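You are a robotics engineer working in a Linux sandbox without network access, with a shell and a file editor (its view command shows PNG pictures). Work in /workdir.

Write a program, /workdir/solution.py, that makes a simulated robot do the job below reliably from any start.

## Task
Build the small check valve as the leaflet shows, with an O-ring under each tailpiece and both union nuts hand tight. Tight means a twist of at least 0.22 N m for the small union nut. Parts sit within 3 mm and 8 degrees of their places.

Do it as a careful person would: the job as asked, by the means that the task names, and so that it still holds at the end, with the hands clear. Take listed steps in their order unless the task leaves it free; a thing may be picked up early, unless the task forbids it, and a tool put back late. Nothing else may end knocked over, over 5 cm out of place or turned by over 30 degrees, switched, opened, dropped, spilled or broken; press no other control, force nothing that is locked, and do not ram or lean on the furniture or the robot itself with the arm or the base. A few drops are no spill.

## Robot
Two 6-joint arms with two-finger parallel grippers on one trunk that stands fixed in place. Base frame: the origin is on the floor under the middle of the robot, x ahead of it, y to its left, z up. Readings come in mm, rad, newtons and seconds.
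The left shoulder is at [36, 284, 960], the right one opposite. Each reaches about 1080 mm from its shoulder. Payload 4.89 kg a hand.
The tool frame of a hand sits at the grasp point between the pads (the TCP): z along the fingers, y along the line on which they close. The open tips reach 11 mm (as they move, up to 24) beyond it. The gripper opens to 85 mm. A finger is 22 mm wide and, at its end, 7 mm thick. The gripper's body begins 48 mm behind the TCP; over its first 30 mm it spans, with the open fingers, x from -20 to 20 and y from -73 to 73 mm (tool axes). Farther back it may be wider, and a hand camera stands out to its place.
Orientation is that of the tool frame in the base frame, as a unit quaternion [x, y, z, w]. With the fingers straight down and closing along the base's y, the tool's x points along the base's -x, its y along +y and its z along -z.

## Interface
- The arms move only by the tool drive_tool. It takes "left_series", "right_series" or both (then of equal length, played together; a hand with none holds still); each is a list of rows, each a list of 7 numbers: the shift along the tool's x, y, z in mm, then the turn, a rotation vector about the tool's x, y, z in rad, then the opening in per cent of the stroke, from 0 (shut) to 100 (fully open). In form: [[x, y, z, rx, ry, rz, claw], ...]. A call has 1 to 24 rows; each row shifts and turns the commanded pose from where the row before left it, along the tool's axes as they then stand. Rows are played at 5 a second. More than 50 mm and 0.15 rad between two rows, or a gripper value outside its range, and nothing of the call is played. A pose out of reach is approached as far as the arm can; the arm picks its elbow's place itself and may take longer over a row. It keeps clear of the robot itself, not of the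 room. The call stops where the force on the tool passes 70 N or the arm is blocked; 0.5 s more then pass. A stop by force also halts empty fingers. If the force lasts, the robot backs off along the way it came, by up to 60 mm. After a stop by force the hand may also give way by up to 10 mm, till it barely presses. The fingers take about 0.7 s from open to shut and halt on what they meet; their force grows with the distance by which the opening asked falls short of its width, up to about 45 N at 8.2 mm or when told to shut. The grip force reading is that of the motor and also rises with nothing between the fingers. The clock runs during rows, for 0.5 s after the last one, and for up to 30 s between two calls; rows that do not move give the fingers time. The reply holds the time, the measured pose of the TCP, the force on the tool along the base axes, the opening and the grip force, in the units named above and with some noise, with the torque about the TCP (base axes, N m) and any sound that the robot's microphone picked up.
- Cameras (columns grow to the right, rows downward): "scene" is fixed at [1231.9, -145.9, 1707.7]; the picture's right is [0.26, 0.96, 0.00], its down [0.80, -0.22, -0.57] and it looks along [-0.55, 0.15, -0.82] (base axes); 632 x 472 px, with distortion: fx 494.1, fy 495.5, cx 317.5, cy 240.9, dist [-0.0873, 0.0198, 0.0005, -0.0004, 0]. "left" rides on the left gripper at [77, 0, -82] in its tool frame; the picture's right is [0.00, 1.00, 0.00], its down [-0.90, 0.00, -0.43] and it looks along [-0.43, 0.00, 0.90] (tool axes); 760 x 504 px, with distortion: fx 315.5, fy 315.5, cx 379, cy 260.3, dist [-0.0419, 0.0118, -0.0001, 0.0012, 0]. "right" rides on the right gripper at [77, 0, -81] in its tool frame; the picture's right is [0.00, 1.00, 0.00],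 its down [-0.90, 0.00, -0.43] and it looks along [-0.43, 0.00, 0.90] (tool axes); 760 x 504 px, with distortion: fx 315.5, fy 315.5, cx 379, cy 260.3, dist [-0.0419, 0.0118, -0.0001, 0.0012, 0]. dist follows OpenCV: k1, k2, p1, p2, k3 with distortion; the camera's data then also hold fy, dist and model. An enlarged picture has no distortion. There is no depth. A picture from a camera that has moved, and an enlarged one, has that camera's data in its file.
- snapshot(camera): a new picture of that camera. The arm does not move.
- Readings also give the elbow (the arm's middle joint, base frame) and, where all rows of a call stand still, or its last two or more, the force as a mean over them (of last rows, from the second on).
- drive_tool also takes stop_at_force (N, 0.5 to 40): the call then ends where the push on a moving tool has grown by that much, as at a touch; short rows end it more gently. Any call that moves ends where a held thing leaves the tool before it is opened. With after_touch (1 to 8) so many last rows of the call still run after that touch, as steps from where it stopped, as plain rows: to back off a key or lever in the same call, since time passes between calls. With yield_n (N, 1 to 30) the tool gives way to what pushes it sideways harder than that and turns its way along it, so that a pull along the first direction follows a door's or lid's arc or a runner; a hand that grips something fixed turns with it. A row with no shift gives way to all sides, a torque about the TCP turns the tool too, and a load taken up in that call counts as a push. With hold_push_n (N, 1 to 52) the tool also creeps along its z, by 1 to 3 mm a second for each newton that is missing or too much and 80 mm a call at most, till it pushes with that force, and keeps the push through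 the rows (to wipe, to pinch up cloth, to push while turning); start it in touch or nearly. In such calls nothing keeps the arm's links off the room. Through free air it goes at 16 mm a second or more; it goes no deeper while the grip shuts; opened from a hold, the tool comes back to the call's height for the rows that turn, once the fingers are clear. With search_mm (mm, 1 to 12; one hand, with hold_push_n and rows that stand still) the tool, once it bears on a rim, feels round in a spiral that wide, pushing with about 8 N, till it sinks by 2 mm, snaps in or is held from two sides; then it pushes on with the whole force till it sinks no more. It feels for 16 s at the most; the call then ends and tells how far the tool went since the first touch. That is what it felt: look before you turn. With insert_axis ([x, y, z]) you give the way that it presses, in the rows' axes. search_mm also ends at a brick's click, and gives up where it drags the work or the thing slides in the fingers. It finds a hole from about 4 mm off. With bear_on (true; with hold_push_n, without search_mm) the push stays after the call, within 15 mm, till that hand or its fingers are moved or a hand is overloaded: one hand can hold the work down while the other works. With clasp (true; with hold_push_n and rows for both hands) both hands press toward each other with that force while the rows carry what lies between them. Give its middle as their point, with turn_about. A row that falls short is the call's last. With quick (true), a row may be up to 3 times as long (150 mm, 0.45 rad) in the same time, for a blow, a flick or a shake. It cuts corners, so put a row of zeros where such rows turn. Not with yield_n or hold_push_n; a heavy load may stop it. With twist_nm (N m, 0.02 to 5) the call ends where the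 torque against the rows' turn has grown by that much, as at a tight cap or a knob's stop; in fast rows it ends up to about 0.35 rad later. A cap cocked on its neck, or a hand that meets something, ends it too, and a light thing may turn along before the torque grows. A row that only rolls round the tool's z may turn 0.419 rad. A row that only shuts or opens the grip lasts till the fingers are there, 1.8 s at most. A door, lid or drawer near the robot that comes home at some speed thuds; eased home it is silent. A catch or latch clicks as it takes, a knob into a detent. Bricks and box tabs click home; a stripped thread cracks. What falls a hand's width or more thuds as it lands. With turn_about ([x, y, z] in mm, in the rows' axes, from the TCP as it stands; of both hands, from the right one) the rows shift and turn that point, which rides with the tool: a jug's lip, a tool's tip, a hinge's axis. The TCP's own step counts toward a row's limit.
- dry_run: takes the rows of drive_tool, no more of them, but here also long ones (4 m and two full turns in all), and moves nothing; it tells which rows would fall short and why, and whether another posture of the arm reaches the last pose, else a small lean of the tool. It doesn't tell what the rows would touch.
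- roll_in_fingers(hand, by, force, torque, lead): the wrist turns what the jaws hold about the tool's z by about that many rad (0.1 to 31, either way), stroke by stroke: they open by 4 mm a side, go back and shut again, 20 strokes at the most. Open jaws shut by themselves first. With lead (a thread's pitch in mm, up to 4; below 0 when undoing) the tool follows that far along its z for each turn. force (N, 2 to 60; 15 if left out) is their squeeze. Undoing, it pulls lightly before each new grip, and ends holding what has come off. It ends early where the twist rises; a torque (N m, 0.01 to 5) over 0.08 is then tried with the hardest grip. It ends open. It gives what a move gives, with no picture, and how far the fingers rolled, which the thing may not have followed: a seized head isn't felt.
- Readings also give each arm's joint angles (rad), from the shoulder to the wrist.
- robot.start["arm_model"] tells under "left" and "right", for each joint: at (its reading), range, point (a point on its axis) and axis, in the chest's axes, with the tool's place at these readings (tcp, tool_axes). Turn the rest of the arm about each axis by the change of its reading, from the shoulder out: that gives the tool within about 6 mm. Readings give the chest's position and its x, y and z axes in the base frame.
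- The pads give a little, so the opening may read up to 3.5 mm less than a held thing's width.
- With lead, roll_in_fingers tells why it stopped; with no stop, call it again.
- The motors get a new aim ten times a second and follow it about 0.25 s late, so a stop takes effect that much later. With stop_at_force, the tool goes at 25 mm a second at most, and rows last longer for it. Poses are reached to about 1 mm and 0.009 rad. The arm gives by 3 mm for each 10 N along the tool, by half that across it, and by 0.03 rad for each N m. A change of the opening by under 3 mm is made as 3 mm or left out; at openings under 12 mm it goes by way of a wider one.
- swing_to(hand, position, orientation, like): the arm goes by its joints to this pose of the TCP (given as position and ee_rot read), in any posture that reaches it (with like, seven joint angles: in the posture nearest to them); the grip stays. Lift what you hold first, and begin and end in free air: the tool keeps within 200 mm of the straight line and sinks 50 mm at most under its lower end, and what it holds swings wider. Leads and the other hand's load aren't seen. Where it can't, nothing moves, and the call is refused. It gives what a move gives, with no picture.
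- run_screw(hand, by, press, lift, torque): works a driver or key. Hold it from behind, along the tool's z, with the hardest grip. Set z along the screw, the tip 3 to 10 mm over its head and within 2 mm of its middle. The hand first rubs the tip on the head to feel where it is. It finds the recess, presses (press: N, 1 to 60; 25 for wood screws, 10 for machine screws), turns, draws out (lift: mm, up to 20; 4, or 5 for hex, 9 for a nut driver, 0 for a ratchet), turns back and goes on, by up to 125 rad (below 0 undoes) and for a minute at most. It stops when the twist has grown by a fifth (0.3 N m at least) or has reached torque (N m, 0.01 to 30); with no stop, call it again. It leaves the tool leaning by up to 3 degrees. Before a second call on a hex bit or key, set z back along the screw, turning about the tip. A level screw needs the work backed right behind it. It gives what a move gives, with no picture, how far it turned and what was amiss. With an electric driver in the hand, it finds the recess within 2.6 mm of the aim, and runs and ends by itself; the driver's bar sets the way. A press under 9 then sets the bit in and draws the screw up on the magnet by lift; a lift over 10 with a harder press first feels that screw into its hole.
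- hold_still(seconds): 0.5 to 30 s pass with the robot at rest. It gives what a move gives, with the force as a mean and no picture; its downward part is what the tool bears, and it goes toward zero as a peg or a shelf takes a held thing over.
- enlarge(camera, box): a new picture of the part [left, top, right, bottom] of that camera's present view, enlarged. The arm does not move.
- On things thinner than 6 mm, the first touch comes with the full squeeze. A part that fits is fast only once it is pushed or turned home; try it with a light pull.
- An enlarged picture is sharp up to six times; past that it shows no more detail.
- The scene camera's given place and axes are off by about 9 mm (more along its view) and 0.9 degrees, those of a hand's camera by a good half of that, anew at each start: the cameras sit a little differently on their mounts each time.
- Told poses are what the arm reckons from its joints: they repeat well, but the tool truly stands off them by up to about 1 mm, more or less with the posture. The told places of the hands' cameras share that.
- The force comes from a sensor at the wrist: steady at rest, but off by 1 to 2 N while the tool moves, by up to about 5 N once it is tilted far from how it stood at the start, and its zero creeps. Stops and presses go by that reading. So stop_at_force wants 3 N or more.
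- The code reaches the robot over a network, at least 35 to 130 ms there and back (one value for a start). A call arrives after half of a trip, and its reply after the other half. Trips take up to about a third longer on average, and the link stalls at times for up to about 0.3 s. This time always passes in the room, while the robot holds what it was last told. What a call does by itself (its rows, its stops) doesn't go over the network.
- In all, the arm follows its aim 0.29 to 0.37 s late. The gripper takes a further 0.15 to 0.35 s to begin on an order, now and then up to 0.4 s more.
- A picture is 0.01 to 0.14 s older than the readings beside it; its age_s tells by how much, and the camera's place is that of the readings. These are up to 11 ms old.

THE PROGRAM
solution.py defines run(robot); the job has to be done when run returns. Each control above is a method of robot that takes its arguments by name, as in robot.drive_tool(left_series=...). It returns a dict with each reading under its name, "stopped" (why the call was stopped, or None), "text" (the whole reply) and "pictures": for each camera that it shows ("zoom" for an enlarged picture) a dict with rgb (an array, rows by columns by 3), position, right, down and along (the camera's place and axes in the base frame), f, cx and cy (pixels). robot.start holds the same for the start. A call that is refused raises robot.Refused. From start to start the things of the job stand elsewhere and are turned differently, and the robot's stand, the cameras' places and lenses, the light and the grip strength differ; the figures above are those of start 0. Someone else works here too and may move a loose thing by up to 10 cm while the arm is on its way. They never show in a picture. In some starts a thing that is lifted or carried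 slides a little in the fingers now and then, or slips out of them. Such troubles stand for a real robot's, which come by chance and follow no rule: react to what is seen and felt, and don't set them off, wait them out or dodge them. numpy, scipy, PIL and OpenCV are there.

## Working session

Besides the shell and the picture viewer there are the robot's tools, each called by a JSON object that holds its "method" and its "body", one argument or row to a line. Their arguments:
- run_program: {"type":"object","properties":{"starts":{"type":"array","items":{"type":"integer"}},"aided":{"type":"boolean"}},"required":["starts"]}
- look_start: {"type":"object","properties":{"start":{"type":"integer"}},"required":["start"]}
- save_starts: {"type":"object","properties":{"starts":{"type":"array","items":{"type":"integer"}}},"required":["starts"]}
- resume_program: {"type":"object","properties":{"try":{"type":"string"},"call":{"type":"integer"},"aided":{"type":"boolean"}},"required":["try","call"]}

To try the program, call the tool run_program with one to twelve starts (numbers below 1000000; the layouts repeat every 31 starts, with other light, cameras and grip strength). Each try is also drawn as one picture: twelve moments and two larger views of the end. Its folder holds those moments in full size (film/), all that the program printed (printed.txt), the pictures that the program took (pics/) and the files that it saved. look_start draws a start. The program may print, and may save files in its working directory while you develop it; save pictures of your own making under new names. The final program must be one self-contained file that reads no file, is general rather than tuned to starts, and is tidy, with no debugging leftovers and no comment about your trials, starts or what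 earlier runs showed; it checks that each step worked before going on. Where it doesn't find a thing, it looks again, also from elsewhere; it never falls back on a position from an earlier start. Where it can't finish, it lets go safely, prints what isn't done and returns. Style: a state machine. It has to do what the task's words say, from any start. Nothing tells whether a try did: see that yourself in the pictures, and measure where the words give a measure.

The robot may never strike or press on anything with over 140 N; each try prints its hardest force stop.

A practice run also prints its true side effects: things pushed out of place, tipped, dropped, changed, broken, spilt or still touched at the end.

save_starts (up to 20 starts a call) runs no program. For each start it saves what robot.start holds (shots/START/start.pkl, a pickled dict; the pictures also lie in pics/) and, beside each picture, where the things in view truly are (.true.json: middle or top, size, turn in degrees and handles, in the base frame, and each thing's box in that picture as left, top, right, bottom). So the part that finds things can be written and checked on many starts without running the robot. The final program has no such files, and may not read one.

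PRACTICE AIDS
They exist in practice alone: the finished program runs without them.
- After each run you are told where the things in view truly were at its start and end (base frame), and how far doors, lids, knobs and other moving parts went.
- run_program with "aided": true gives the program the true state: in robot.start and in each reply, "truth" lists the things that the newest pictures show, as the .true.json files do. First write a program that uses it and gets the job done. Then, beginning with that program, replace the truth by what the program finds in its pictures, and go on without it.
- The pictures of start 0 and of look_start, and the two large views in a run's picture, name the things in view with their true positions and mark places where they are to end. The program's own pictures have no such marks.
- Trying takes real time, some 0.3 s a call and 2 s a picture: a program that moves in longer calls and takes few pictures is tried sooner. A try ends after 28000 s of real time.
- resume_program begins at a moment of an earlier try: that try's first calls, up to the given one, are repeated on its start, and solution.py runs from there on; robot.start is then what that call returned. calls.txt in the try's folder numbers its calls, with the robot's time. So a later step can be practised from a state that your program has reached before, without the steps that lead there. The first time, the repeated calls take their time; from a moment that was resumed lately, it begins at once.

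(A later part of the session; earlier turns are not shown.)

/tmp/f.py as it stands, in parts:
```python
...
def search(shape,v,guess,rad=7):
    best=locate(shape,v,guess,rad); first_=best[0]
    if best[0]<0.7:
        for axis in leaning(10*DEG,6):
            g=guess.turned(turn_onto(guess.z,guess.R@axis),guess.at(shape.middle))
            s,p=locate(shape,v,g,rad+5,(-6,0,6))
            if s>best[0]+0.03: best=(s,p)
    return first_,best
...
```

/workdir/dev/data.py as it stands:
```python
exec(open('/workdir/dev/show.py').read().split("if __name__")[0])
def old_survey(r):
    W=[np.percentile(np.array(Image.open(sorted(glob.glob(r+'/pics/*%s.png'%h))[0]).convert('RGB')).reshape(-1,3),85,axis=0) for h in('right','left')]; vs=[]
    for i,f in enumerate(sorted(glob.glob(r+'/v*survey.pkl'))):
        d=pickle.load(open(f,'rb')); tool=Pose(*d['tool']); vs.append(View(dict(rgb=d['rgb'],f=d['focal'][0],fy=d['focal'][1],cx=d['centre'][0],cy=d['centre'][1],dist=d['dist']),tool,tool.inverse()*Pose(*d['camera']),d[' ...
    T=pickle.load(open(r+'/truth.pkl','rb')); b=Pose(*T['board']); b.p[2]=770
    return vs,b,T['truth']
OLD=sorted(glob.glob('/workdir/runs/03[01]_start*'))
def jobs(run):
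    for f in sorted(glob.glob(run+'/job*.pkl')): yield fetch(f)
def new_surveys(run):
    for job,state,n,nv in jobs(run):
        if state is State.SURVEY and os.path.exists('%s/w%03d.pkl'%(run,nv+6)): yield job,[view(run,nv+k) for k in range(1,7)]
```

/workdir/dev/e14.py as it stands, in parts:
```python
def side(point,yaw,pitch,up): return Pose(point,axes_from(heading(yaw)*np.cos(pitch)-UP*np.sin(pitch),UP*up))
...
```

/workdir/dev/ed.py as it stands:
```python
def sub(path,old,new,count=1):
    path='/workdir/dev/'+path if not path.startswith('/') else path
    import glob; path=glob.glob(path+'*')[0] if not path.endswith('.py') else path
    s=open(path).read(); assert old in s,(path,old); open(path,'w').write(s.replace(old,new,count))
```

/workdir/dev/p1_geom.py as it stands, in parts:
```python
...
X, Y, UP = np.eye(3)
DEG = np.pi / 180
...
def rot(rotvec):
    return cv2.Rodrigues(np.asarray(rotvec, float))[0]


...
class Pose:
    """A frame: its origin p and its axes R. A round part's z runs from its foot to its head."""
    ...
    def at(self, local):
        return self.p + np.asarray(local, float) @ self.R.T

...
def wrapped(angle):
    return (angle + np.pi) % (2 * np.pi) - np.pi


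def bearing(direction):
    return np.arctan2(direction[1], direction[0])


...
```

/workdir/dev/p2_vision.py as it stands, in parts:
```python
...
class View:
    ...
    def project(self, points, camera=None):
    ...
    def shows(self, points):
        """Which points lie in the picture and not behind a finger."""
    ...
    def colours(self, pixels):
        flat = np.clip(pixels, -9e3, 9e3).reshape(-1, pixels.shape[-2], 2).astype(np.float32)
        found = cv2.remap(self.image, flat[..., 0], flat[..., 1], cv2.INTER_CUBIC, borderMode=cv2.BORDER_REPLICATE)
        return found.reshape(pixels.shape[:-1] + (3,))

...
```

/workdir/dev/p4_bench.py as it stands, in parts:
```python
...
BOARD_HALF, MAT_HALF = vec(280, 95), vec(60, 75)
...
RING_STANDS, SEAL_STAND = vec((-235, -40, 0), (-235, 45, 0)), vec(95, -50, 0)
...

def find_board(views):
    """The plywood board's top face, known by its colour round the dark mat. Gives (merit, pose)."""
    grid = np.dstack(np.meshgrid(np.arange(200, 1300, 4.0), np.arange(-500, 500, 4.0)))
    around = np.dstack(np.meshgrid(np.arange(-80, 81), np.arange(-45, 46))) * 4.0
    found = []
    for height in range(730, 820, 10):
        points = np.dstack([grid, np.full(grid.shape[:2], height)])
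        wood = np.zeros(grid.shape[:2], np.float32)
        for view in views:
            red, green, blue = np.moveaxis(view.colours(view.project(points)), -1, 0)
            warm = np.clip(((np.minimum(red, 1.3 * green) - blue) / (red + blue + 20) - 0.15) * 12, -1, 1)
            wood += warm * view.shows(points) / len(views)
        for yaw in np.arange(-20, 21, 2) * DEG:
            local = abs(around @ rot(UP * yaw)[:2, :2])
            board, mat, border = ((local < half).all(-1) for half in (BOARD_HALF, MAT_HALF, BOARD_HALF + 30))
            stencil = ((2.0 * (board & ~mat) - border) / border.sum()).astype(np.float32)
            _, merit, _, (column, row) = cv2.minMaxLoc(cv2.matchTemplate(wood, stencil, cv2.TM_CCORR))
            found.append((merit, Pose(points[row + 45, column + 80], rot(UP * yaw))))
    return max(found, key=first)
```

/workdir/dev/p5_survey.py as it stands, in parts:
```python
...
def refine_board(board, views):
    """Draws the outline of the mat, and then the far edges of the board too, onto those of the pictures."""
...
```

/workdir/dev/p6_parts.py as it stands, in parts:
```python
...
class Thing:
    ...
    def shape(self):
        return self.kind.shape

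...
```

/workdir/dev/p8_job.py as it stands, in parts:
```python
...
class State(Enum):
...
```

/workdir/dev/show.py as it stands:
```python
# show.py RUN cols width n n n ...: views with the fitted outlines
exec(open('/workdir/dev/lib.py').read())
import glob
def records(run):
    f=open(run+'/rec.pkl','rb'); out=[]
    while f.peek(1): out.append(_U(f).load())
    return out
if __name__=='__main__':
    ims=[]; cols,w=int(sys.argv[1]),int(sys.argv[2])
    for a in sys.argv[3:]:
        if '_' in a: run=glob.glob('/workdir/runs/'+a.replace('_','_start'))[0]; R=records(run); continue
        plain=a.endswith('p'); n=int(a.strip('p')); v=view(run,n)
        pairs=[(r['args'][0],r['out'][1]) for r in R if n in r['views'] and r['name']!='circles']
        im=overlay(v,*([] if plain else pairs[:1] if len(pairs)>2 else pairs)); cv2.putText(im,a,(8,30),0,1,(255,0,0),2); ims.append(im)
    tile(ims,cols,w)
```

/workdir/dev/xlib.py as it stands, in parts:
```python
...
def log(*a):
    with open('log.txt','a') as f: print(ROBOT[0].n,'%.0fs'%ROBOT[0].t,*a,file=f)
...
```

```bash
cd /workdir; python3 - <<'E'
import glob,re
for r in sorted(glob.glob('runs/04[2-6]_start*')):
    try: L=open(r+'/log.txt').read().split('\n')
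    except: continue
    for i,l in enumerate(L):
        m=re.search(r'feel pick (\w+) short (\[.*?\]) at \[(.*?)\] w (.*)',l)
        if m and float(m.group(4))<14 and float(m.group(3).split()[2])>870:
            print('##',r[5:])
            out=[L[k] for k in range(i-3,min(i+40,len(L)))]
            for o in out:
                if re.search('grasp|feel|sight|PRINT|!!|== (CHECK|PRESS|RECOVER|INSERT)',o): print('   ',re.sub(' +',' ',o)[:120])
                if re.search('== (PRESS|RECOVER|FETCH)',o): break
E
```

```text
## 046_start128
    165 306s grasp right cost 13 lean 0 tilt 0 0.0s
    170 313s feel pick True short [-0.2 0.3 2.6] at [682. 55.7 899.5] w 12.1
    176 321s sight O_RING 45 1.00 d(tool) [-0.3 0.5 -1.8] [0. 1.4] w 6.4 true-est [ 0.2 0.1 -0.6] t1
    176 321s == INSERT O-ring
    184 333s sight O_RING 48 1.00 d(tool) [-0. 0. 0.1] [0.2 1.6] w 6.4 true-est [ 0. -0.4 0.1] t0
    186 337s feel insert False short [0. 0.3 0.8] at [677.7 34.4 899.8] w 6.4
    192 343s == CHECK O-ring
## 046_start128
    205 362s grasp right cost 16 lean 0 tilt 0 0.0s
    210 370s feel pick True short [ 0.1 -0. 2.5] at [684.8 49.1 899.5] w 12.1
    216 378s sight O_RING 55 1.00 d(tool) [ 1.9 1.1 -4.8] [-3.6 2.1] w 5.3 true-est [ 2.5 0.1 -4.3] t2
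    216 378s == INSERT O-ring
    224 390s sight O_RING 58 1.00 d(tool) [ 0. -0. 0.] [-3.7 2. ] w 5.3 true-est [ 0.1 3. -3.8] t3
    226 393s feel insert True short [-0.1 -0. 3.5] at [678.4 40.9 900. ] w 5.3
    232 399s == CHECK O-ring
## 046_start128
    245 419s grasp right cost 13 lean 10 tilt 10 0.0s
    250 429s feel pick False short [ 0. -0.2 0.1] at [703.3 60. 898.2] w 12.1
    253 432s sight O_RING 65 1.00 d(tool) [ 0.1 0.1 -0.2] [ 0.1 -10.3] w 5.5 true-est [-0.6 -0.2 -0.2] t0
    253 432s == INSERT O-ring
    261 443s sight O_RING 68 1.00 d(tool) [0.1 0.1 0.2] [ 0.1 -10.9] w 5.5 true-est [ 0.6 0.1 -0.8] t1
    263 446s feel insert False short [ 0.2 -0.1 1.7] at [674.2 36.9 900.3] w 5.5
    269 453s == CHECK O-ring
## 046_start128
    282 473s grasp right cost 17 lean 20 tilt 19 0.0s
    290 488s feel pick False short [-0.5 0.4 0.1] at [718.3 38.5 896.8] w 12.1
    293 491s sight O_RING 75 1.00 d(tool) [ 0.3 -0.5 -0.5] [ 0.7 -19.3] w 5.3 true-est [-0.7 -0.6 -0.2] t1
    293 491s == INSERT O-ring
    301 504s sight O_RING 78 1.00 d(tool) [ 0.1 -0. 0.1] [ 0.8 -19.7] w 5.3 true-est [ 0.6 -0.2 -0.4] t0
    303 508s feel insert True short [-0. -0. 3.] at [670.2 39.4 900.4] w 5.3
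    309 514s == CHECK O-ring
## 046_start128
    322 534s grasp right cost 11 lean 10 tilt 10 0.0s
    328 546s feel pick False short [-0.2 -0.1 -0.5] at [712.7 50.9 897.5] w 12.1
    331 549s sight O_RING 85 1.00 d(tool) [ 0.1 -0.1 0.2] [ -0.3 -10.2] w 5.9 true-est [ 0.3 -0.1 0.1] t0
    331 549s == INSERT O-ring
    339 561s sight O_RING 88 1.00 d(tool) [0.1 0. 0.2] [ -0.1 -10.9] w 5.9 true-est [-0.1 0.1 -0.4] t1
    341 564s feel insert False short [-0.1 0.4 0.3] at [666.1 40.6 898.7] w 5.9
    347 571s == CHECK O-ring
## 046_start128
    360 591s grasp right cost 15 lean 0 tilt 0 0.0s
    366 600s feel pick True short [-0.5 -0.3 2.5] at [677.9 55.6 899.5] w 12.1
    372 608s sight O_RING 95 1.00 d(tool) [-0.1 0.2 -2. ] [1. 6.3] w 5.9 true-est [-0.1 -0.5 -0.8] t6
    372 608s == INSERT O-ring
    380 620s sight O_RING 98 1.00 d(tool) [-0.1 -0. 0. ] [1.2 6.8] w 5.5 true-est [ 0.8 0.2 -0.4] t0
    382 624s feel insert False short [0.4 0.3 0.2] at [676. 37.2 900. ] w 5.5
    388 630s == CHECK O-ring
    394 639s == PRESS O-ring
## 046_start131
    169 294s grasp right cost 25 lean 10 tilt 10 0.0s
    174 301s feel pick False short [ 0.3 -0.4 0.4] at [622.8 22.7 898.4] w 11.9
    177 304s sight O_RING 45 1.00 d(tool) [-0.1 -0.1 -1. ] [ -0.7 -10.5] w 6.1 true-est [ 0.4 -0.4 0. ] t1
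    177 304s == INSERT O-ring
    185 315s sight O_RING 48 1.00 d(tool) [-0.1 0. 0.3] [ -0.6 -11.1] w 6.1 true-est [1. 0.4 0.7] t1
    187 318s feel insert False short [ 0.1 -0.3 0.9] at [603.6 -7.9 899.9] w 6.1
    193 324s == CHECK O-ring
## 046_start131
    206 343s grasp right cost 20 lean 0 tilt 0 0.0s
    211 350s feel pick True short [-0.3 0.3 2.9] at [609.9 2.3 899.6] w 11.9
    217 357s sight O_RING 55 0.97 d(tool) [ 4.1 0.8 -6.4] [-3.6 1.5] w 5.2 true-est [ 3.1 2.3 -5.5] t1
    217 357s == INSERT O-ring
    225 368s sight O_RING 58 0.77 d(tool) [ 2.5 -2. -1. ] [-10.6 8.9] w 4.3 true-est [ 6.4 -1.7 -6.8] t4
    231 375s feel insert True short [0.1 0.2 4.5] at [630.8 6. 901.3] w 0.9
    232 376s !! stopped in row 1 (right hand): the held thing left the tool; the comma 
    232 376s PRINT insert: the right arm was stopped: stopped in row 1 (right hand): the held thing left the tool; the comma
    232 376s == RECOVER O-ring
## 046_start131
    272 450s grasp right cost 19 lean 0 tilt 1 0.0s
    277 460s feel pick True short [ 0. -0.1 2.8] at [631. 7.5 899.6] w 11.9
    283 468s sight O_RING 70 1.00 d(tool) [-0.4 0.6 -1.4] [-1. 1.8] w 6.1 true-est [-0.3 -0.2 0.1] t2
    283 468s == INSERT O-ring
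    291 478s sight O_RING 73 1.00 d(tool) [ 0.1 -0. -0.1] [-1.1 2. ] w 6.1 true-est [ 1. -0.5 -0.2] t0
    293 482s feel insert False short [-0.1 0.2 0.1] at [613.1 -1.4 899.8] w 6.1
    299 487s == CHECK O-ring
## 046_start131
    312 505s grasp right cost 20 lean 0 tilt 0 0.0s
    318 514s feel pick True short [0.4 0. 2.7] at [620.3 13.6 899.4] w 11.9
    324 522s sight O_RING 80 0.97 d(tool) [-0.5 0.3 -0.1] [0.2 0.1] w 4.3 true-est [ 0.2 -0.1 0.2] t0
    324 522s == INSERT O-ring
    332 534s sight O_RING 83 0.98 d(tool) [-0.2 -0.1 0.2] [0.4 0.3] w 4.3 true-est [ 0.4 -0.6 0.5] t0
    334 537s feel insert False short [0.1 0.3 0.5] at [605. 2.3 901.5] w 4.3
    340 542s == CHECK O-ring
    346 550s == PRESS O-ring
## 046_start134
    210 360s grasp right cost 13 lean 0 tilt 0 0.0s
    215 367s feel pick True short [-0.3 0.4 2.5] at [727.1 -33.1 899.8] w 12.0
    221 375s sight O_RING 55 1.00 d(tool) [-0.4 -0.2 0.2] [-0.3 -0.1] w 4.8 true-est [-0.1 0.1 -0.1] t0
    221 375s == INSERT O-ring
    225 382s !! stopped in row 16 (right hand): the held thing left the tool; the comm thud
    225 382s PRINT insert: the right arm was stopped: stopped in row 16 (right hand): the held thing left the tool; the comm
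    225 382s == RECOVER O-ring
## 046_start134
    309 512s grasp right cost 11 lean 0 tilt 0 0.0s
    315 520s feel pick True short [-0.1 0.1 2.5] at [723.3 -30.6 899.8] w 12.0
    321 528s sight O_RING 81 0.98 d(tool) [-0.1 -0.3 0. ] [-0.2 0.4] w 4.5 true-est [-0.4 -0.2 -0.9] t0
    321 528s == INSERT O-ring
    329 539s sight O_RING 84 0.98 d(tool) [ 0.1 -0. 0. ] [-0.3 0. ] w 4.5 true-est [-0.1 0.4 -0.6] t0
    331 542s feel insert False short [ 0.4 -0.2 0.2] at [737.4 -39.6 900.9] w 4.5
    337 549s == CHECK O-ring
## 046_start134
    350 567s grasp right cost 14 lean 0 tilt 0 0.0s
    355 574s feel pick True short [-0.2 -0.1 2.5] at [729.5 -38. 899.9] w 12.0
    361 581s sight O_RING 91 0.98 d(tool) [-0.5 -0.3 -0.1] [-0.2 -0.2] w 4.5 true-est [-0.7 0.3 -1. ] t0
    361 581s == INSERT O-ring
    369 592s sight O_RING 94 0.98 d(tool) [-0.1 0. 0.2] [-0. -0.3] w 4.5 true-est [-0.6 0.1 -0.5] t0
    371 595s feel insert False short [-0.1 -0.3 -0.4] at [718.9 -47.2 900.6] w 4.5
    377 601s == CHECK O-ring
## 046_start134
    390 619s grasp right cost 15 lean 0 tilt 0 0.0s
    395 626s feel pick True short [-0.3 0.2 2.6] at [727.3 -34.2 899.9] w 12.0
    401 634s sight O_RING 101 0.73 d(tool) [ 1.6 -2.9 -1.2] [-8.1 12.7] w 4.5 true-est [-0.4 2.5 -1.5] t1
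    401 634s == INSERT O-ring
    409 646s sight O_RING 104 0.75 d(tool) [ 2.8 1.7 -4.1] [-9.3 6.1] w 4.5 true-est [ 5.1 -1.2 -5. ] t14
    410 648s !! stopped in row 3 (right hand): the held thing left the tool; the comma 
    410 648s PRINT insert: the right arm was stopped: stopped in row 3 (right hand): the held thing left the tool; the comma
    410 648s == RECOVER O-ring
## 046_start135
    164 276s grasp right cost 14 lean 0 tilt 0 0.0s
    169 283s feel pick True short [-0.4 0. 2.8] at [713.8 66.4 899.5] w 11.8
    175 290s sight O_RING 45 0.88 d(tool) [ 3.7 1.4 -5.2] [-4.7 0.2] w 5.2 true-est [ 3.5 -1. -6.2] t2
    175 290s == INSERT O-ring
    183 300s sight O_RING 48 0.85 d(tool) [ 0.1 -0.1 -0. ] [-4.5 -0.2] w 5.2 true-est [ 0.7 4.9 -5.6] t4
    185 303s !! stopped in row 1 (right hand): the held thing left the tool; the comma 
    185 303s PRINT insert: the right arm was stopped: stopped in row 1 (right hand): the held thing left the tool; the comma
    185 303s == RECOVER O-ring
## 046_start135
    243 404s grasp right cost 7 lean 10 tilt 10 0.0s
    248 410s feel pick False short [0.2 0.1 0.3] at [729. 69. 897.9] w 11.8
    251 412s sight O_RING 64 1.00 d(tool) [ 0.1 -0.3 -0.5] [ -0.1 -10.6] w 5.9 true-est [-0. 0.3 -0.4] t1
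    251 412s == INSERT O-ring
    259 423s sight O_RING 67 1.00 d(tool) [0.1 0.1 0.2] [ -0. -11.3] w 5.9 true-est [-0.1 -0.3 -0.7] t1
    261 426s feel insert True short [-0.8 -0.2 2.1] at [696.4 46.3 900. ] w 5.9
    267 432s == CHECK O-ring
## 046_start135
    280 450s grasp right cost 12 lean 0 tilt 0 0.0s
    285 459s feel pick True short [0.3 0.2 2.6] at [718.4 63.3 899.3] w 11.8
    291 466s sight O_RING 74 0.67 d(tool) [ 0.4 -3.5 0.4] [-9.1 10.9] w 4.4 true-est [ 1.9 3.3 -0.2] t0
    291 466s == INSERT O-ring
    299 476s sight O_RING 77 0.74 d(tool) [ 4. 1.6 -5.3] [-12.7 8.5] w 4.4 true-est [-2.1 5.9 -3.6] t14
    300 478s !! stopped in row 3 (right hand): the held thing left the tool; the comma 
    300 478s PRINT insert: the right arm was stopped: stopped in row 3 (right hand): the held thing left the tool; the comma
    300 478s == RECOVER O-ring
## 046_start135
    394 625s grasp right cost 15 lean 0 tilt 0 0.0s
    400 633s feel pick True short [-0. 0. 2.6] at [701.7 56.6 899.3] w 11.8
    406 640s sight O_RING 103 1.00 d(tool) [-0.4 -0.1 -0.2] [-0.1 -0.1] w 5.2 true-est [-0. 0.1 -0.6] t0
    406 640s == INSERT O-ring
    414 652s sight O_RING 106 0.98 d(tool) [-0. 0. 0.1] [-0.1 -0.1] w 5.2 true-est [ 0.5 0.6 -1.1] t0
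    416 655s feel insert False short [-0.2 -0.2 0.6] at [694.4 41.2 900.6] w 5.2
    418 657s !! stopped in row 1 (right hand): the force on the tool passed its limit 
    422 660s == CHECK O-ring
## 046_start135
    435 679s grasp right cost 15 lean 0 tilt 1 0.0s
    440 688s feel pick True short [ 0.6 -0. 2.5] at [719. 55.5 899.3] w 11.8
    444 695s PRINT fetch: no O-ring is at [711. 42. 877.]
    444 695s == RECOVER O-ring
## 046_start136
    161 279s grasp right cost 16 lean 0 tilt 0 0.0s
    166 286s feel pick True short [-0.1 0.1 2.7] at [709.5 -59.8 899.9] w 12.0
    172 293s sight O_RING 45 0.81 d(tool) [ 4.6 1. -7.5] [-4.8 1.8] w 5.1 true-est [ 5.8 0.6 -7.7] t0
    172 293s == INSERT O-ring
    180 304s sight O_RING 48 0.79 d(tool) [-0.3 0. 0.4] [-4.6 1.5] w 5.1 true-est [ 3.8 -4.3 -7.6] t5
    181 306s !! stopped in row 2 (right hand): the held thing left the tool; the comma 
    181 306s PRINT insert: the right arm was stopped: stopped in row 2 (right hand): the held thing left the tool; the comma
    181 306s == RECOVER O-ring
## 046_start136
    237 399s grasp right cost 13 lean 20 tilt 20 0.0s
    247 415s feel pick False short [-0.2 0.1 0.5] at [707.5 -95.7 897.3] w 12.0
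    250 418s sight O_RING 64 1.00 d(tool) [-0.3 0. -0.4] [ -0.4 -20.3] w 6.1 true-est [ 0.5 0.2 -0.3] t1
    250 418s == INSERT O-ring
    258 430s sight O_RING 67 1.00 d(tool) [-0.1 0.4 0.7] [ -0.4 -22.7] w 6.1 true-est [ 0.1 -0.8 -0.5] t3
    260 433s feel insert False short [ 0.2 0.4 -0.2] at [736.7 -45.1 896.8] w 6.1
    266 439s == CHECK O-ring
## 046_start136
    279 457s grasp right cost 14 lean 10 tilt 10 0.0s
    284 462s feel pick False short [-0.2 0.1 0. ] at [734.9 -49. 898.5] w 12.0
    287 465s sight O_RING 74 1.00 d(tool) [0.2 0.1 0.2] [-0.3 -9.5] w 6.5 true-est [-0.4 0.2 0.3] t0
    287 465s == INSERT O-ring
    295 475s sight O_RING 77 1.00 d(tool) [ 0. -0.1 -0.1] [-0.2 -9.9] w 6.5 true-est [ 0.7 0.2 -0.7] t1
    297 478s feel insert True short [-0.3 -0.3 1.5] at [705.7 -68.7 900.7] w 6.5
    303 484s == CHECK O-ring
## 046_start136
    316 502s grasp right cost 11 lean 0 tilt 0 0.0s
    321 509s feel pick True short [ 0.7 -0.1 2.8] at [719.3 -56.1 899.9] w 12.0
    327 516s sight O_RING 84 0.81 d(tool) [ 4.8 1.1 -6.9] [-4.1 0.9] w 5.1 true-est [ 4.6 0.7 -7.7] t1
    327 516s == INSERT O-ring
    335 528s sight O_RING 87 0.84 d(tool) [-0.1 0. 0.2] [-4. 0.9] w 5.1 true-est [ 4. -4.2 -7.6] t4
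    341 535s feel insert True short [1.5 0.1 8. ] at [728.6 -60.2 902.3] w 0.0
    343 536s sight O_RING 88 0.39 d(tool) [2.3 6.7 6.9] [-5.6 11.7] w 3.6 true-est [ 1.6 -9.5 -16.8] t0
    343 536s sight O_RING 88 0.55 d(tool) [11.8 5.8 -4.1] [-10. 0.3] w 3.6 true-est [ 11. -13.6 -27.1] t0
    343 536s sight O_RING 88 0.68 d(tool) [14.9 1.7 -4.4] [-20.9 9. ] w 3.6 true-est [ 15.7 -11.5 -27.2] t0
    343 536s sight O_RING 88 0.50 d(tool) [11.8 1.5 0.8] [-4.6 7.7] w 3.6 true-est [ 12.8 -9.7 -22.1] t0
    351 546s sight O_RING 91 0.20 d(tool) [-3. -0.7 -1.8] [-19.7 5.5] w 3.6 true-est [ -6.6 -6.9 -23. ] t0
    351 546s sight O_RING 91 0.39 d(tool) [-2.5 11.8 0.8] [-17.7 6.7] w 3.6 true-est [ 6.1 -8.4 -22.2] t0
    351 546s sight O_RING 91 0.29 d(tool) [ 3.5 10.8 -8.8] [-30.4 4.2] w 3.6 true-est [ 4.8 0.9 -28.7] t0
    351 546s sight O_RING 91 0.24 d(tool) [8.2 3.1 3. ] [-8.6 4.2] w 3.6 true-est [ -0.9 1.3 -15. ] t0
    351 546s PRINT insert: the O-ring does not sit properly in the fingers
    351 546s == RECOVER O-ring
## 046_start136
    400 624s grasp right cost 14 lean 0 tilt 0 0.0s
    405 631s feel pick True short [-0.4 -0.3 2.8] at [720.1 -58.2 900. ] w 12.3
    409 637s PRINT fetch: no O-ring is at [720. -74. 877.]
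    409 637s == RECOVER O-ring
## 046_start136
    456 713s grasp right cost 14 lean 0 tilt 0 0.0s
    461 720s feel pick True short [0.3 0.1 2.8] at [713.3 -60.3 899.9] w 12.0
    467 732s sight O_RING 120 1.00 d(tool) [-0.6 0.2 0.1] [-0. -0.4] w 4.8 true-est [-0. -0.8 -0.7] t1
    467 732s == INSERT O-ring
    475 743s sight O_RING 123 0.97 d(tool) [0. 0. 0.2] [ 0. -1.1] w 4.8 true-est [-0.6 0.2 -0.5] t1
    477 746s feel insert False short [-0. 0. -0.2] at [729.7 -55.2 900.6] w 4.8
    483 751s == CHECK O-ring
    489 759s == PRESS O-ring
## 046_start138
    165 286s grasp right cost 19 lean 0 tilt 0 0.0s
    170 292s feel pick True short [-0.4 0.2 2.6] at [728.1 -30.8 900.4] w 12.0
    176 300s sight O_RING 45 1.00 d(tool) [-0.5 -0.3 -1.1] [-0.2 1. ] w 6.0 true-est [-0.9 0.1 -0.9] t1
    176 300s == INSERT O-ring
    177 301s !! stopped in row 5 (right hand): the held thing left the tool; the comma thud
    177 301s PRINT insert: the right arm was stopped: stopped in row 5 (right hand): the held thing left the tool; the comma
    177 301s == RECOVER O-ring
## 046_start138
    264 441s grasp right cost 18 lean 0 tilt 0 0.0s
    269 448s feel pick True short [-0.1 0. 2.4] at [733.8 -31.5 900.2] w 12.0
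    275 455s sight O_RING 70 0.45 d(tool) [-1.9 -7.3 -1.7] [-3.2 5.7] w 3.6 true-est [-1.4 15.8 12.3] t59
    275 455s sight O_RING 70 0.48 d(tool) [ -6.4 -10.6 4.6] [-2.8 0.2] w 3.6 true-est [-5.9 19.2 18.6] t59
    275 455s sight O_RING 70 0.48 d(tool) [ 2.2 -6.2 -6.2] [-9.8 5.9] w 3.6 true-est [ 2.7 14.7 7.9] t59
    275 455s sight O_RING 70 0.41 d(tool) [ -8.4 -11.1 5.7] [14. 5.4] w 3.6 true-est [-8. 19.7 19.7] t59
    275 455s == INSERT O-ring
    283 466s sight O_RING 73 0.43 d(tool) [-7.2 -6.7 -3.1] [4.5 1.9] w 3.6 true-est [-22. -7.9 11. ] t53
    283 466s sight O_RING 73 0.50 d(tool) [-7.3 -6.6 -3.9] [0.4 0.1] w 3.6 true-est [-21.9 -8. 10.2] t53
< truncated lines 232-241 >
...st [-0.6 0.3 -0.9] t179
    495 809s == INSERT O-ring
    503 819s sight O_RING 128 0.97 d(tool) [ 0. -0. 0.3] [ 0.2 -0.4] w 4.8 true-est [-0.5 -0.6 -0.6] t179
    507 824s feel insert False short [ 0.4 -0.1 0.3] at [716.5 -52.8 901.6] w 4.8
    513 830s == CHECK O-ring
    519 838s == PRESS O-ring
## 046_start158
    233 392s grasp right cost 15 lean 0 tilt 1 0.0s
    238 398s feel pick True short [0. 0.5 2.9] at [728.4 -63.1 900.1] w 12.0
    243 405s !! stopped in row 3 (right hand): the held thing left the tool; the comma 
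    243 405s PRINT fetch: the right arm was stopped: stopped in row 3 (right hand): the held thing left the tool; the comman
    243 405s == RECOVER O-ring
## 046_start158
    297 490s grasp right cost 14 lean 20 tilt 20 0.0s
    303 503s feel pick False short [-0.7 -0.1 0.3] at [706.9 -99.1 897. ] w 12.0
    306 505s sight O_RING 78 1.00 d(tool) [-0.5 0.9 -0.7] [ -0.8 -20.7] w 6.0 true-est [ 0.3 0.5 -0.7] t1
    306 505s == INSERT O-ring
    314 517s sight O_RING 81 1.00 d(tool) [-0.1 0.1 0.3] [ -1. -21.5] w 6.0 true-est [-0.4 -0.5 -0.6] t1
    316 521s feel insert False short [ 0.2 -0.2 0.1] at [734.7 -48.8 896.7] w 6.0
    322 526s == CHECK O-ring
## 046_start158
    335 544s grasp right cost 13 lean 0 tilt 0 0.0s
    340 550s feel pick True short [ 0.1 -0.4 2.7] at [723.2 -53.7 899.8] w 12.0
    342 553s !! stopped in row 3 (right hand): the force on the tool passed its limit snap
    346 557s sight O_RING 88 0.29 d(tool) [ 4.7 -2.9 2.2] [ 3.3 -4.8] w 3.9 true-est [ 11.5 -3.8 -36.4] t0
    346 557s sight O_RING 88 0.63 d(tool) [13.5 -0.6 -1.9] [-14.7 2.1] w 3.9 true-est [ 20.4 -6.1 -40.5] t0
    346 557s sight O_RING 88 0.71 d(tool) [13.4 -0.7 -0.8] [-16.5 3.3] w 3.9 true-est [ 20.3 -5.9 -39.3] t0
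    346 557s sight O_RING 88 0.52 d(tool) [12.2 0.6 -5.2] [-0.2 0.9] w 3.9 true-est [ 19.1 -7.4 -43.7] t0
    346 557s == INSERT O-ring
    354 568s sight O_RING 91 0.25 d(tool) [-3.1 7.3 -4.7] [-18.5 -1.3] w 3.9 true-est [ 13.9 -2.1 -29. ] t0
    354 568s sight O_RING 91 0.42 d(tool) [ 8.7 -4.4 4.2] [-25.5 9. ] w 3.9 true-est [ 3.8 7.6 -16.4] t0
    354 568s sight O_RING 91 0.59 d(tool) [11. -8.2 4.2] [-26.3 -0.7] w 3.9 true-est [ 0.2 10.1 -15.6] t0
    354 568s sight O_RING 91 0.26 d(tool) [ 2.1 -6.6 10.4] [-6.7 1. ] w 3.9 true-est [ 1. -0.3 -12.3] t0
    356 571s feel insert False short [ 0.2 0.5 -0.7] at [699.2 -64.8 916.8] w 3.9
    362 576s == CHECK O-ring
    368 585s == PRESS O-ring
## 046_start159
    167 292s grasp right cost 10 lean 0 tilt 0 0.0s
    172 299s feel pick True short [0.2 0.4 3.2] at [676.4 53.5 900.2] w 12.0
    174 302s !! stopped in row 1 (right hand): the force on the tool passed its limit 
    175 303s !! stopped in row 2 (right hand): the held thing left the tool; the comma 
    178 305s sight O_RING 45 0.42 d(tool) [3.1 5.5 3.6] [-7.5 -1.3] w 3.2 true-est [ 6.4 -3.6 -32.4] t0
    178 305s sight O_RING 45 0.42 d(tool) [3.1 5.5 3.6] [-7.5 -1.3] w 3.2 true-est [ 6.4 -3.6 -32.4] t0
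    178 305s sight O_RING 45 0.43 d(tool) [11.3 8.1 1.3] [-12.8 -6.1] w 3.2 true-est [ 14.7 -1.7 -34.7] t0
    178 305s sight O_RING 45 0.41 d(tool) [ -4.5 10. -11.4] [11.7 -0.9] w 3.2 true-est [ 2. -11.3 -47.4] t0
    178 305s == INSERT O-ring
    186 317s sight O_RING 48 0.26 d(tool) [-5.3 -2.9 -2.6] [-10.2 3.9] w 3.2 true-est [ -9.1 -16.6 -22.6] t0
    186 317s sight O_RING 48 0.27 d(tool) [-13.9 5.6 2. ] [-9.7 0.3] w 3.2 true-est [ -0.1 -25.2 -19. ] t0
    186 317s sight O_RING 48 0.39 d(tool) [ 0. 2.4 -8.2] [-19.4 -10. ] w 3.2 true-est [ -4.1 -10.3 -27.3] t0
    186 317s sight O_RING 48 0.30 d(tool) [-6.5 -3.3 -2.7] [-0.5 -2.7] w 3.2 true-est [ -9.4 -17.8 -22.9] t0
    186 317s PRINT insert: the O-ring does not sit properly in the fingers
    186 317s == RECOVER O-ring
## 046_start159
    273 458s grasp right cost 1 lean 0 tilt 8 0.0s
    279 469s feel pick True short [0.6 0.7 3.2] at [671.3 43.1 904.4] w 12.0
    282 472s sight O_RING 73 0.27 d(tool) [ 5.6 6.3 -1.7] [ 6.6 -7.5] w 3.6 true-est [ 2.5 10.4 -38.4] t7
    282 472s sight O_RING 73 0.50 d(tool) [10.3 0.9 -1.1] [-3.1 3. ] w 3.6 true-est [ -4.6 12. -38. ] t7
    282 472s sight O_RING 73 0.68 d(tool) [12.2 -2.8 2.9] [-20.3 8.6] w 3.6 true-est [ -6.6 2.4 -35.9] t0
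    282 472s sight O_RING 73 0.39 d(tool) [ 7.5 -3.8 6.6] [ 5. -3.5] w 3.6 true-est [ -7.2 8.3 -29.7] t7
    282 472s == INSERT O-ring
    290 483s sight O_RING 76 0.25 d(tool) [-4.3 4.6 -4.1] [-21.3 3.5] w 3.6 true-est [ -8.1 2.9 -24.9] t7
    290 483s sight O_RING 76 0.27 d(tool) [-8.9 3.5 3.5] [-19.7 11.4] w 3.6 true-est [-14.5 5.7 -19.3] t7
    290 483s sight O_RING 76 0.30 d(tool) [ 5.8 -9.2 11.3] [-32.8 -0.3] w 3.6 true-est [ 1.5 1.8 -7.1] t0
    290 483s sight O_RING 76 0.28 d(tool) [-11. 4.8 4. ] [-11.5 1.6] w 3.6 true-est [-16.9 5.3 -19.8] t7
    290 483s PRINT insert: the O-ring does not sit properly in the fingers
    290 483s == RECOVER O-ring
## 046_start159
    337 561s grasp right cost 1 lean 0 tilt 7 0.0s
    344 573s feel pick True short [-0.2 0.3 3.3] at [671.6 42.2 904. ] w 12.0
    345 575s PRINT fetch: no O-ring is at [684. 50. 879.]
    345 575s == RECOVER O-ring
## 046_start159
    394 658s grasp right cost 2 lean 0 tilt 7 0.0s
    400 670s feel pick True short [-0.3 0.7 3.1] at [672.4 43.2 904. ] w 12.4
    403 672s sight O_RING 105 0.46 d(tool) [4.8 6. 8.1] [ -2.8 -11.5] w 2.8 true-est [ -1.8 10. -28.4] t9
    403 672s sight O_RING 105 0.46 d(tool) [ 9.5 5. -1.1] [-3.9 2.6] w 2.8 true-est [ -0.5 -2.5 -39.9] t2
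    403 672s sight O_RING 105 0.53 d(tool) [12.4 4.7 -1.7] [-15.4 -3.1] w 2.8 true-est [ -2.8 -0.7 -40.8] t2
    403 672s sight O_RING 105 0.47 d(tool) [ 7.8 5.5 -1.8] [12.2 2. ] w 2.8 true-est [ -4. 10.6 -38.5] t9
    403 672s == INSERT O-ring
    411 684s sight O_RING 108 0.35 d(tool) [ 6.6 -0.7 2.1] [-16.2 -1.8] w 2.8 true-est [ -1.8 -2.1 -14.1] t9
    411 684s sight O_RING 108 0.36 d(tool) [ 7.2 0.2 -4.4] [-10.3 -9.6] w 2.8 true-est [ -0.2 -4. -20.1] t9
    411 684s sight O_RING 108 0.43 d(tool) [10.3 0.1 -3.2] [-26.6 -5.8] w 2.8 true-est [ 2.4 -4.8 -18.2] t9
    411 684s sight O_RING 108 0.44 d(tool) [-9.9 0.9 -2.9] [-10.8 -0. ] w 2.8 true-est [-16.2 1.1 -23.2] t9
    413 688s feel insert False short [ 0. 0.2 -0.6] at [706. 62.7 903.1] w 2.8
    419 693s == CHECK O-ring
    425 702s PRINT check: the O-ring is not in its place
    425 702s == RECOVER O-ring
## 046_start162
    165 292s grasp right cost 18 lean 0 tilt 0 0.0s
    170 299s feel pick True short [-0.1 0.3 2.5] at [606.6 15.1 899.4] w 12.0
    176 307s sight O_RING 45 0.98 d(tool) [ 0.6 -0.4 -2.8] [-3.6 7.8] w 5.5 true-est [ 0.3 0.2 -0.5] t9
    176 307s == INSERT O-ring
    184 319s sight O_RING 48 0.97 d(tool) [-0.1 -0. 0.4] [-3.4 7.8] w 5.5 true-est [ 0. -0.5 0.1] t0
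    186 322s feel insert False short [-0.2 0.1 0.5] at [601.9 -9.7 900.4] w 5.5
    192 328s == CHECK O-ring
## 046_start162
    205 347s grasp right cost 14 lean 0 tilt 0 0.0s
    210 355s feel pick True short [-0.5 0.1 2.5] at [606.7 7.1 899.4] w 12.0
    216 363s sight O_RING 55 0.80 d(tool) [ 0. -2.4 1.7] [-7.9 11.2] w 4.8 true-est [-0.8 1.8 1.8] t0
    216 363s == INSERT O-ring
    220 371s !! stopped in row 16 (right hand): the held thing left the tool; the comm thud
    220 371s PRINT insert: the right arm was stopped: stopped in row 16 (right hand): the held thing left the tool; the comm
    220 371s == RECOVER O-ring
## 046_start162
    316 533s grasp right cost 19 lean 10 tilt 10 0.0s
    321 540s feel pick False short [ 0.1 -0.1 -0.2] at [606.2 18.7 898. ] w 12.0
    324 543s sight O_RING 82 0.99 d(tool) [-0.2 -0.3 -0.3] [ -0.2 -10.6] w 6.5 true-est [ 0. -0.4 -0.6] t1
    324 543s == INSERT O-ring
    332 554s sight O_RING 85 1.00 d(tool) [-0.1 0. 0.3] [ -0.4 -11.2] w 6.0 true-est [ 0.4 0.3 -0. ] t1
    334 558s feel insert True short [0. 0.1 1.9] at [601.7 -2.8 900.3] w 6.0
    340 564s == CHECK O-ring
## 046_start162
    353 584s grasp right cost 20 lean 0 tilt 0 0.0s
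    358 593s feel pick True short [-0.4 0.1 2.5] at [622.4 14.9 899.4] w 12.0
    364 601s sight O_RING 92 1.00 d(tool) [ 0.1 -0.5 -0.7] [-0.5 0.6] w 4.8 true-est [ 0. 0. -0.4] t0
    364 601s == INSERT O-ring
    372 612s sight O_RING 95 0.93 d(tool) [-0.2 0. 0.4] [0.1 0.6] w 4.8 true-est [ 0. -0.5 -0.3] t0
    374 615s feel insert False short [0.5 0.4 0. ] at [601. 0.7 900.5] w 4.8
    380 621s == CHECK O-ring
## 046_start162
    393 640s grasp right cost 17 lean 0 tilt 0 0.0s
    398 648s feel pick True short [-0. 0.2 2.5] at [608.6 15.6 899.3] w 12.0
    404 656s sight O_RING 102 0.80 d(tool) [ 0.4 -0.1 -3.7] [1. 4.1] w 5.3 true-est [ 1.5 -0.4 -0.5] t10
    404 656s == INSERT O-ring
    412 667s sight O_RING 105 0.93 d(tool) [ 1.2 0.1 -2.7] [3.1 8.5] w 5.3 true-est [ 0.5 1.6 -4. ] t6
    418 675s feel insert True short [ 0.2 -0.3 4.7] at [604.8 -1.1 900.4] w 5.3
    420 676s sight O_RING 106 0.93 d(tool) [ 0. -0.1 0.1] [3.1 7.5] w 5.3 true-est [ 0.2 2. -3.8] t2
    428 687s sight O_RING 109 0.89 d(tool) [ 0.1 0. -0.1] [2.9 7.3] w 5.3 true-est [ 2. -1.3 -4.2] t3
    434 694s feel insert True short [0.5 0.2 5. ] at [625.8 9.1 900.5] w 5.3
    436 695s sight O_RING 110 0.91 d(tool) [ 0.1 -0. -0.1] [2.6 7.4] w 5.3 true-est [ 2. -0.9 -4.5] t3
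    436 695s PRINT insert: the O-ring does not go onto the valve
    436 695s == RECOVER O-ring
## 046_start165
    206 355s grasp right cost 19 lean 0 tilt 0 0.0s
    211 363s feel pick True short [-0.1 -0.2 2.3] at [705.4 -41. 899.4] w 11.9
    217 371s sight O_RING 55 1.00 d(tool) [-0.3 -1. 0.2] [ 0.2 -0.2] w 5.0 true-est [0.4 0.3 0.3] t0
    217 371s == INSERT O-ring
    225 381s sight O_RING 58 0.99 d(tool) [0.1 0.1 0.1] [-0.2 -0.6] w 5.0 true-est [ 0. 0.6 -0.1] t1
    227 384s feel insert False short [-0.4 0.2 -0.2] at [718.5 -37.5 900.8] w 5.0
    233 390s == CHECK O-ring
## 046_start165
    246 408s grasp right cost 23 lean 0 tilt 0 0.0s
    251 415s feel pick True short [-0.6 0. 2.3] at [702.2 -38.1 899.3] w 11.9
    257 422s sight O_RING 65 1.00 d(tool) [-0.2 -0.8 0.1] [-0.1 -0.3] w 4.3 true-est [-0.1 0.6 0.6] t0
    257 422s == INSERT O-ring
    265 434s sight O_RING 68 1.00 d(tool) [0. 0. 0.2] [-0. -0.7] w 4.3 true-est [0.4 0.3 0.9] t0
    267 437s feel insert False short [ 0.1 0.1 -0.5] at [725.4 -42.5 900.6] w 4.3
    273 442s == CHECK O-ring
## 046_start165
    286 460s grasp right cost 22 lean 0 tilt 0 0.0s
    291 466s feel pick True short [-0.2 -0.3 2.3] at [724.3 -45.7 899.4] w 11.9
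    297 473s sight O_RING 75 1.00 d(tool) [-0.7 -0.4 -1.4] [-0.9 -0. ] w 5.6 true-est [0.8 0.3 0.5] t1
    297 473s == INSERT O-ring
    305 483s sight O_RING 78 1.00 d(tool) [-0.2 -0.1 0.2] [-0.6 0. ] w 5.6 true-est [-0.2 -0.1 0.5] t0
    307 486s feel insert False short [ 0.4 0.2 -0.5] at [698.9 -49.8 899.3] w 5.6
    325 520s == CHECK O-ring
## 046_start165
    338 538s grasp right cost 13 lean 20 tilt 20 0.0s
    343 545s feel pick False short [ 0.3 -0.1 0.2] at [701.6 -29. 896.9] w 11.9
    346 548s sight O_RING 87 1.00 d(tool) [-0.3 -0.5 0.5] [ -0.7 -20.3] w 5.9 true-est [-0.2 0.5 0.4] t1
    346 548s == INSERT O-ring
    354 560s sight O_RING 90 1.00 d(tool) [-0. 0.1 0.2] [ -0.7 -20.7] w 5.9 true-est [0.3 0.7 0.5] t1
    357 564s feel insert False short [-0.3 0.1 0. ] at [729. -29.8 897.9] w 5.9
    363 569s == CHECK O-ring
## 046_start165
    376 587s grasp right cost 21 lean 0 tilt 0 0.0s
    381 594s feel pick True short [-0.1 0.1 2.5] at [710. -37. 899.5] w 11.9
    387 602s sight O_RING 97 1.00 d(tool) [-0. -0.8 -0.7] [ 0.3 -0.1] w 6.3 true-est [-0.2 0.2 0.9] t0
    387 602s == INSERT O-ring
    395 613s sight O_RING 100 0.98 d(tool) [ 0.1 0. -0. ] [ 0.1 -0.1] w 6.3 true-est [0. 0.7 0.6] t0
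    397 617s feel insert False short [0. 0.2 0.5] at [719.4 -38. 900.4] w 6.3
    403 622s == CHECK O-ring
## 046_start165
    416 640s grasp right cost 19 lean 0 tilt 0 0.0s
    421 647s feel pick True short [-0.1 0.2 2.6] at [704. -37.8 899.6] w 11.9
    427 654s sight O_RING 107 0.98 d(tool) [-0.4 -0.9 0.3] [-0.3 -0.2] w 5.0 true-est [ 0.3 0.3 -0.1] t0
    427 654s == INSERT O-ring
    435 666s sight O_RING 110 1.00 d(tool) [0.1 0.1 0.2] [-0.4 -0.5] w 4.3 true-est [0.2 0.6 0.1] t0
    437 669s feel insert False short [-0. 0.3 0.6] at [723.7 -40.6 901.7] w 4.3
    443 674s == CHECK O-ring
    449 682s == PRESS O-ring
## 046_start166
    169 296s grasp right cost 17 lean 0 tilt 0 0.0s
    176 306s feel pick True short [ 0.3 -0.2 2.1] at [708.7 73.8 898.9] w 12.0
    182 314s sight O_RING 45 1.00 d(tool) [-0.2 -0.3 -1.7] [-3.2 5.3] w 5.7 true-est [-0.2 0.2 0.3] t6
    182 314s == INSERT O-ring
    190 325s sight O_RING 48 0.83 d(tool) [ 5.3 0.6 -7.3] [-7.5 4.4] w 5.1 true-est [-0.7 5.6 -6.2] t0
    195 331s !! stopped in row 1 (right hand): the force on the tool passed its limit thud
    195 331s PRINT insert: the right arm was stopped: stopped in row 1 (right hand): the force on the tool passed its limit 
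    195 331s == RECOVER O-ring
## 046_start166
    356 601s grasp right cost 20 lean 10 tilt 10 0.0s
    361 609s feel pick False short [0.7 0.2 0.6] at [695.5 68.3 898.7] w 12.0
    364 612s sight O_RING 91 1.00 d(tool) [-0.2 -0.7 -0.5] [-1.7 -9.2] w 5.7 true-est [0.1 0.2 0.5] t2
    364 612s == INSERT O-ring
    372 624s sight O_RING 94 1.00 d(tool) [ 0. -0. -0.] [-1.7 -9.3] w 5.7 true-est [ 0.2 -0.1 0.6] t0
    374 627s feel insert False short [-0.3 0.1 0.4] at [718.8 72.7 899.8] w 5.7
    380 633s == CHECK O-ring
## 046_start166
    393 652s grasp right cost 15 lean 0 tilt 0 0.0s
    398 660s feel pick True short [0.2 0.1 2.4] at [703.9 67.5 899.2] w 12.0
    404 668s sight O_RING 101 0.71 d(tool) [ 2.3 0.8 -3.8] [-4.1 -1.6] w 5.1 true-est [ 3.5 1.2 -3.6] t0
    404 668s == INSERT O-ring
    412 680s sight O_RING 104 0.86 d(tool) [ 2.2 -0.3 -3.7] [-5.6 1.1] w 5.1 true-est [ 0.7 5.6 -6.3] t5
    413 682s !! stopped in row 3 (right hand): the held thing left the tool; the comma 
    413 682s PRINT insert: the right arm was stopped: stopped in row 3 (right hand): the held thing left the tool; the comma
    413 682s == RECOVER O-ring
## 046_start166
    461 765s grasp right cost 15 lean 20 tilt 20 0.0s
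    467 777s feel pick False short [ 0.2 -0.5 -0.2] at [739.6 39.1 896.1] w 12.0
    470 780s sight O_RING 119 0.91 d(tool) [ 3.3 0.6 -5.6] [ -3.5 -13.8] w 5.1 true-est [-3.6 -2. -4.4] t2
    470 780s == INSERT O-ring
    478 793s sight O_RING 122 0.93 d(tool) [ 0.3 0. -0.5] [ -4.4 -14.4] w 5.1 true-est [ 2. 5.2 -5.5] t6
    484 800s feel insert True short [0.5 0. 6.7] at [695.1 56.5 900.3] w 5.1
    486 802s sight O_RING 123 0.97 d(tool) [-0. -0.1 -0. ] [ -4.1 -14.2] w 5.1 true-est [ 1.8 5. -4.7] t6
    494 814s sight O_RING 126 0.93 d(tool) [-0.2 0. 0.3] [ -4.3 -14.2] w 5.1 true-est [ 3.7 -2.4 -4.9] t6
    500 821s feel insert True short [-0.3 1. 6.3] at [716.6 76.2 900.2] w 5.1
    502 822s sight O_RING 127 0.88 d(tool) [ 0.1 -0.1 -0.4] [ -4.5 -13.4] w 5.1 true-est [ 4.8 -2.2 -4.8] t5
    502 822s PRINT insert: the O-ring does not go onto the valve
    502 822s == RECOVER O-ring
```

```bash
cd /workdir; cat dev/lib.py; cp -r dev /tmp/dev_backup_047; python3 - <<'E'
exec(open('/workdir/dev/ed.py').read())
s=open('/workdir/dev/p4_bench.py').read()
i=s.index('def find_board(views):')
s=s[:i]+'''def find_board(views):
    """The plywood board's top face, known by its colour round the dark mat. The robot stands at its -x or -y side."""
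    grid = np.dstack(np.meshgrid(np.arange(0, 1400, 5.0), np.arange(-700, 700, 5.0)))
    around = np.dstack(np.meshgrid(*2 * [np.arange(-68, 69)])) * 5.0
    stencils, found = {}, []
    for yaw in np.arange(-112, 68, 3) * DEG:
        local = abs(around @ rot(UP * yaw)[:2, :2])
        board, mat, border = ((local < half).all(-1) for half in (BOARD_HALF, MAT_HALF, BOARD_HALF + 30))
        stencils[yaw] = ((2.0 * (board & ~mat) - border) / border.sum()).astype(np.float32)
    for height in range(730, 820, 10):
        points = np.dstack([grid, np.full(grid.shape[:2], height)])
        wood = np.zeros(grid.shape[:2], np.float32)
        for view in views:
            red, green, blue = np.moveaxis(view.colours(view.project(points)), -1, 0)
            warm = np.clip(((np.minimum(red, 1.3 * green) - blue) / (red + blue + 20) - 0.15) * 12, -1, 1)
            wood += warm * view.shows(points) / len(views)
        for yaw, stencil in stencils.items():
            _, merit, _, (column, row) = cv2.minMaxLoc(cv2.matchTemplate(wood, stencil, cv2.TM_CCORR))
            found.append((merit, Pose(points[row + 68, column + 68], rot(UP * yaw))))
    return max(found, key=first)
'''
open('/workdir/dev/p4_bench.py','w').write(s)
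E
cat > dev/e20.py <<'E'
exec(open('/workdir/dev/data.py').read())
import json
for run in sorted(glob.glob('/workdir/runs/04[457]_start*')):
    vs=[view(run,1),view(run,2)]
    J=[j for j in jobs(run) if j[1] is State.STAND]
    t=time.time(); m,b=find_board(vs); dt=time.time()-t
    r=refine_board(b,vs)
    ref=J[0][0].bench.board if J else r
    def err(b): return (b.at(RING_STANDS.mean(0))-ref.at(RING_STANDS.mean(0))).round(), round(wrapped(bearing(b.R[:,0])-bearing(ref.R[:,0]))/DEG,1)
    print(run[-12:],'%.2f'%m,'%.1fs'%dt,ref.p.round(),round(bearing(ref.R[:,0])/DEG),*err(b),'|',*err(r),'' if J else 'noref')
E
python3 dev/e20.py
```

```text
import glob as _g
for _f in sorted(_g.glob('/workdir/dev/p[0-9]_*.py'))+['/workdir/dev/xlib.py']: exec(compile(open(_f).read(),_f,'exec'))Traceback (most recent call last):
  File "/workdir/dev/e20.py", line 4, in <module>
    vs=[view(run,1),view(run,2)]
        ~~~~^^^^^^^
  File "/workdir/dev/xlib.py", line 45, in view
    d=fetch('%s/w%03d.pkl'%(run,n)); d['picture']['rgb']=np.array(Image.open(io.BytesIO(d['picture']['rgb'])))
  File "/workdir/dev/xlib.py", line 34, in fetch
    u=_U(open(path,'rb')); u.robot=robot; return u.load()
         ~~~~^^^^^^^^^^^
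FileNotFoundError: [Errno 2] No such file or directory: '/workdir/runs/044_start94/w001.pkl'
```

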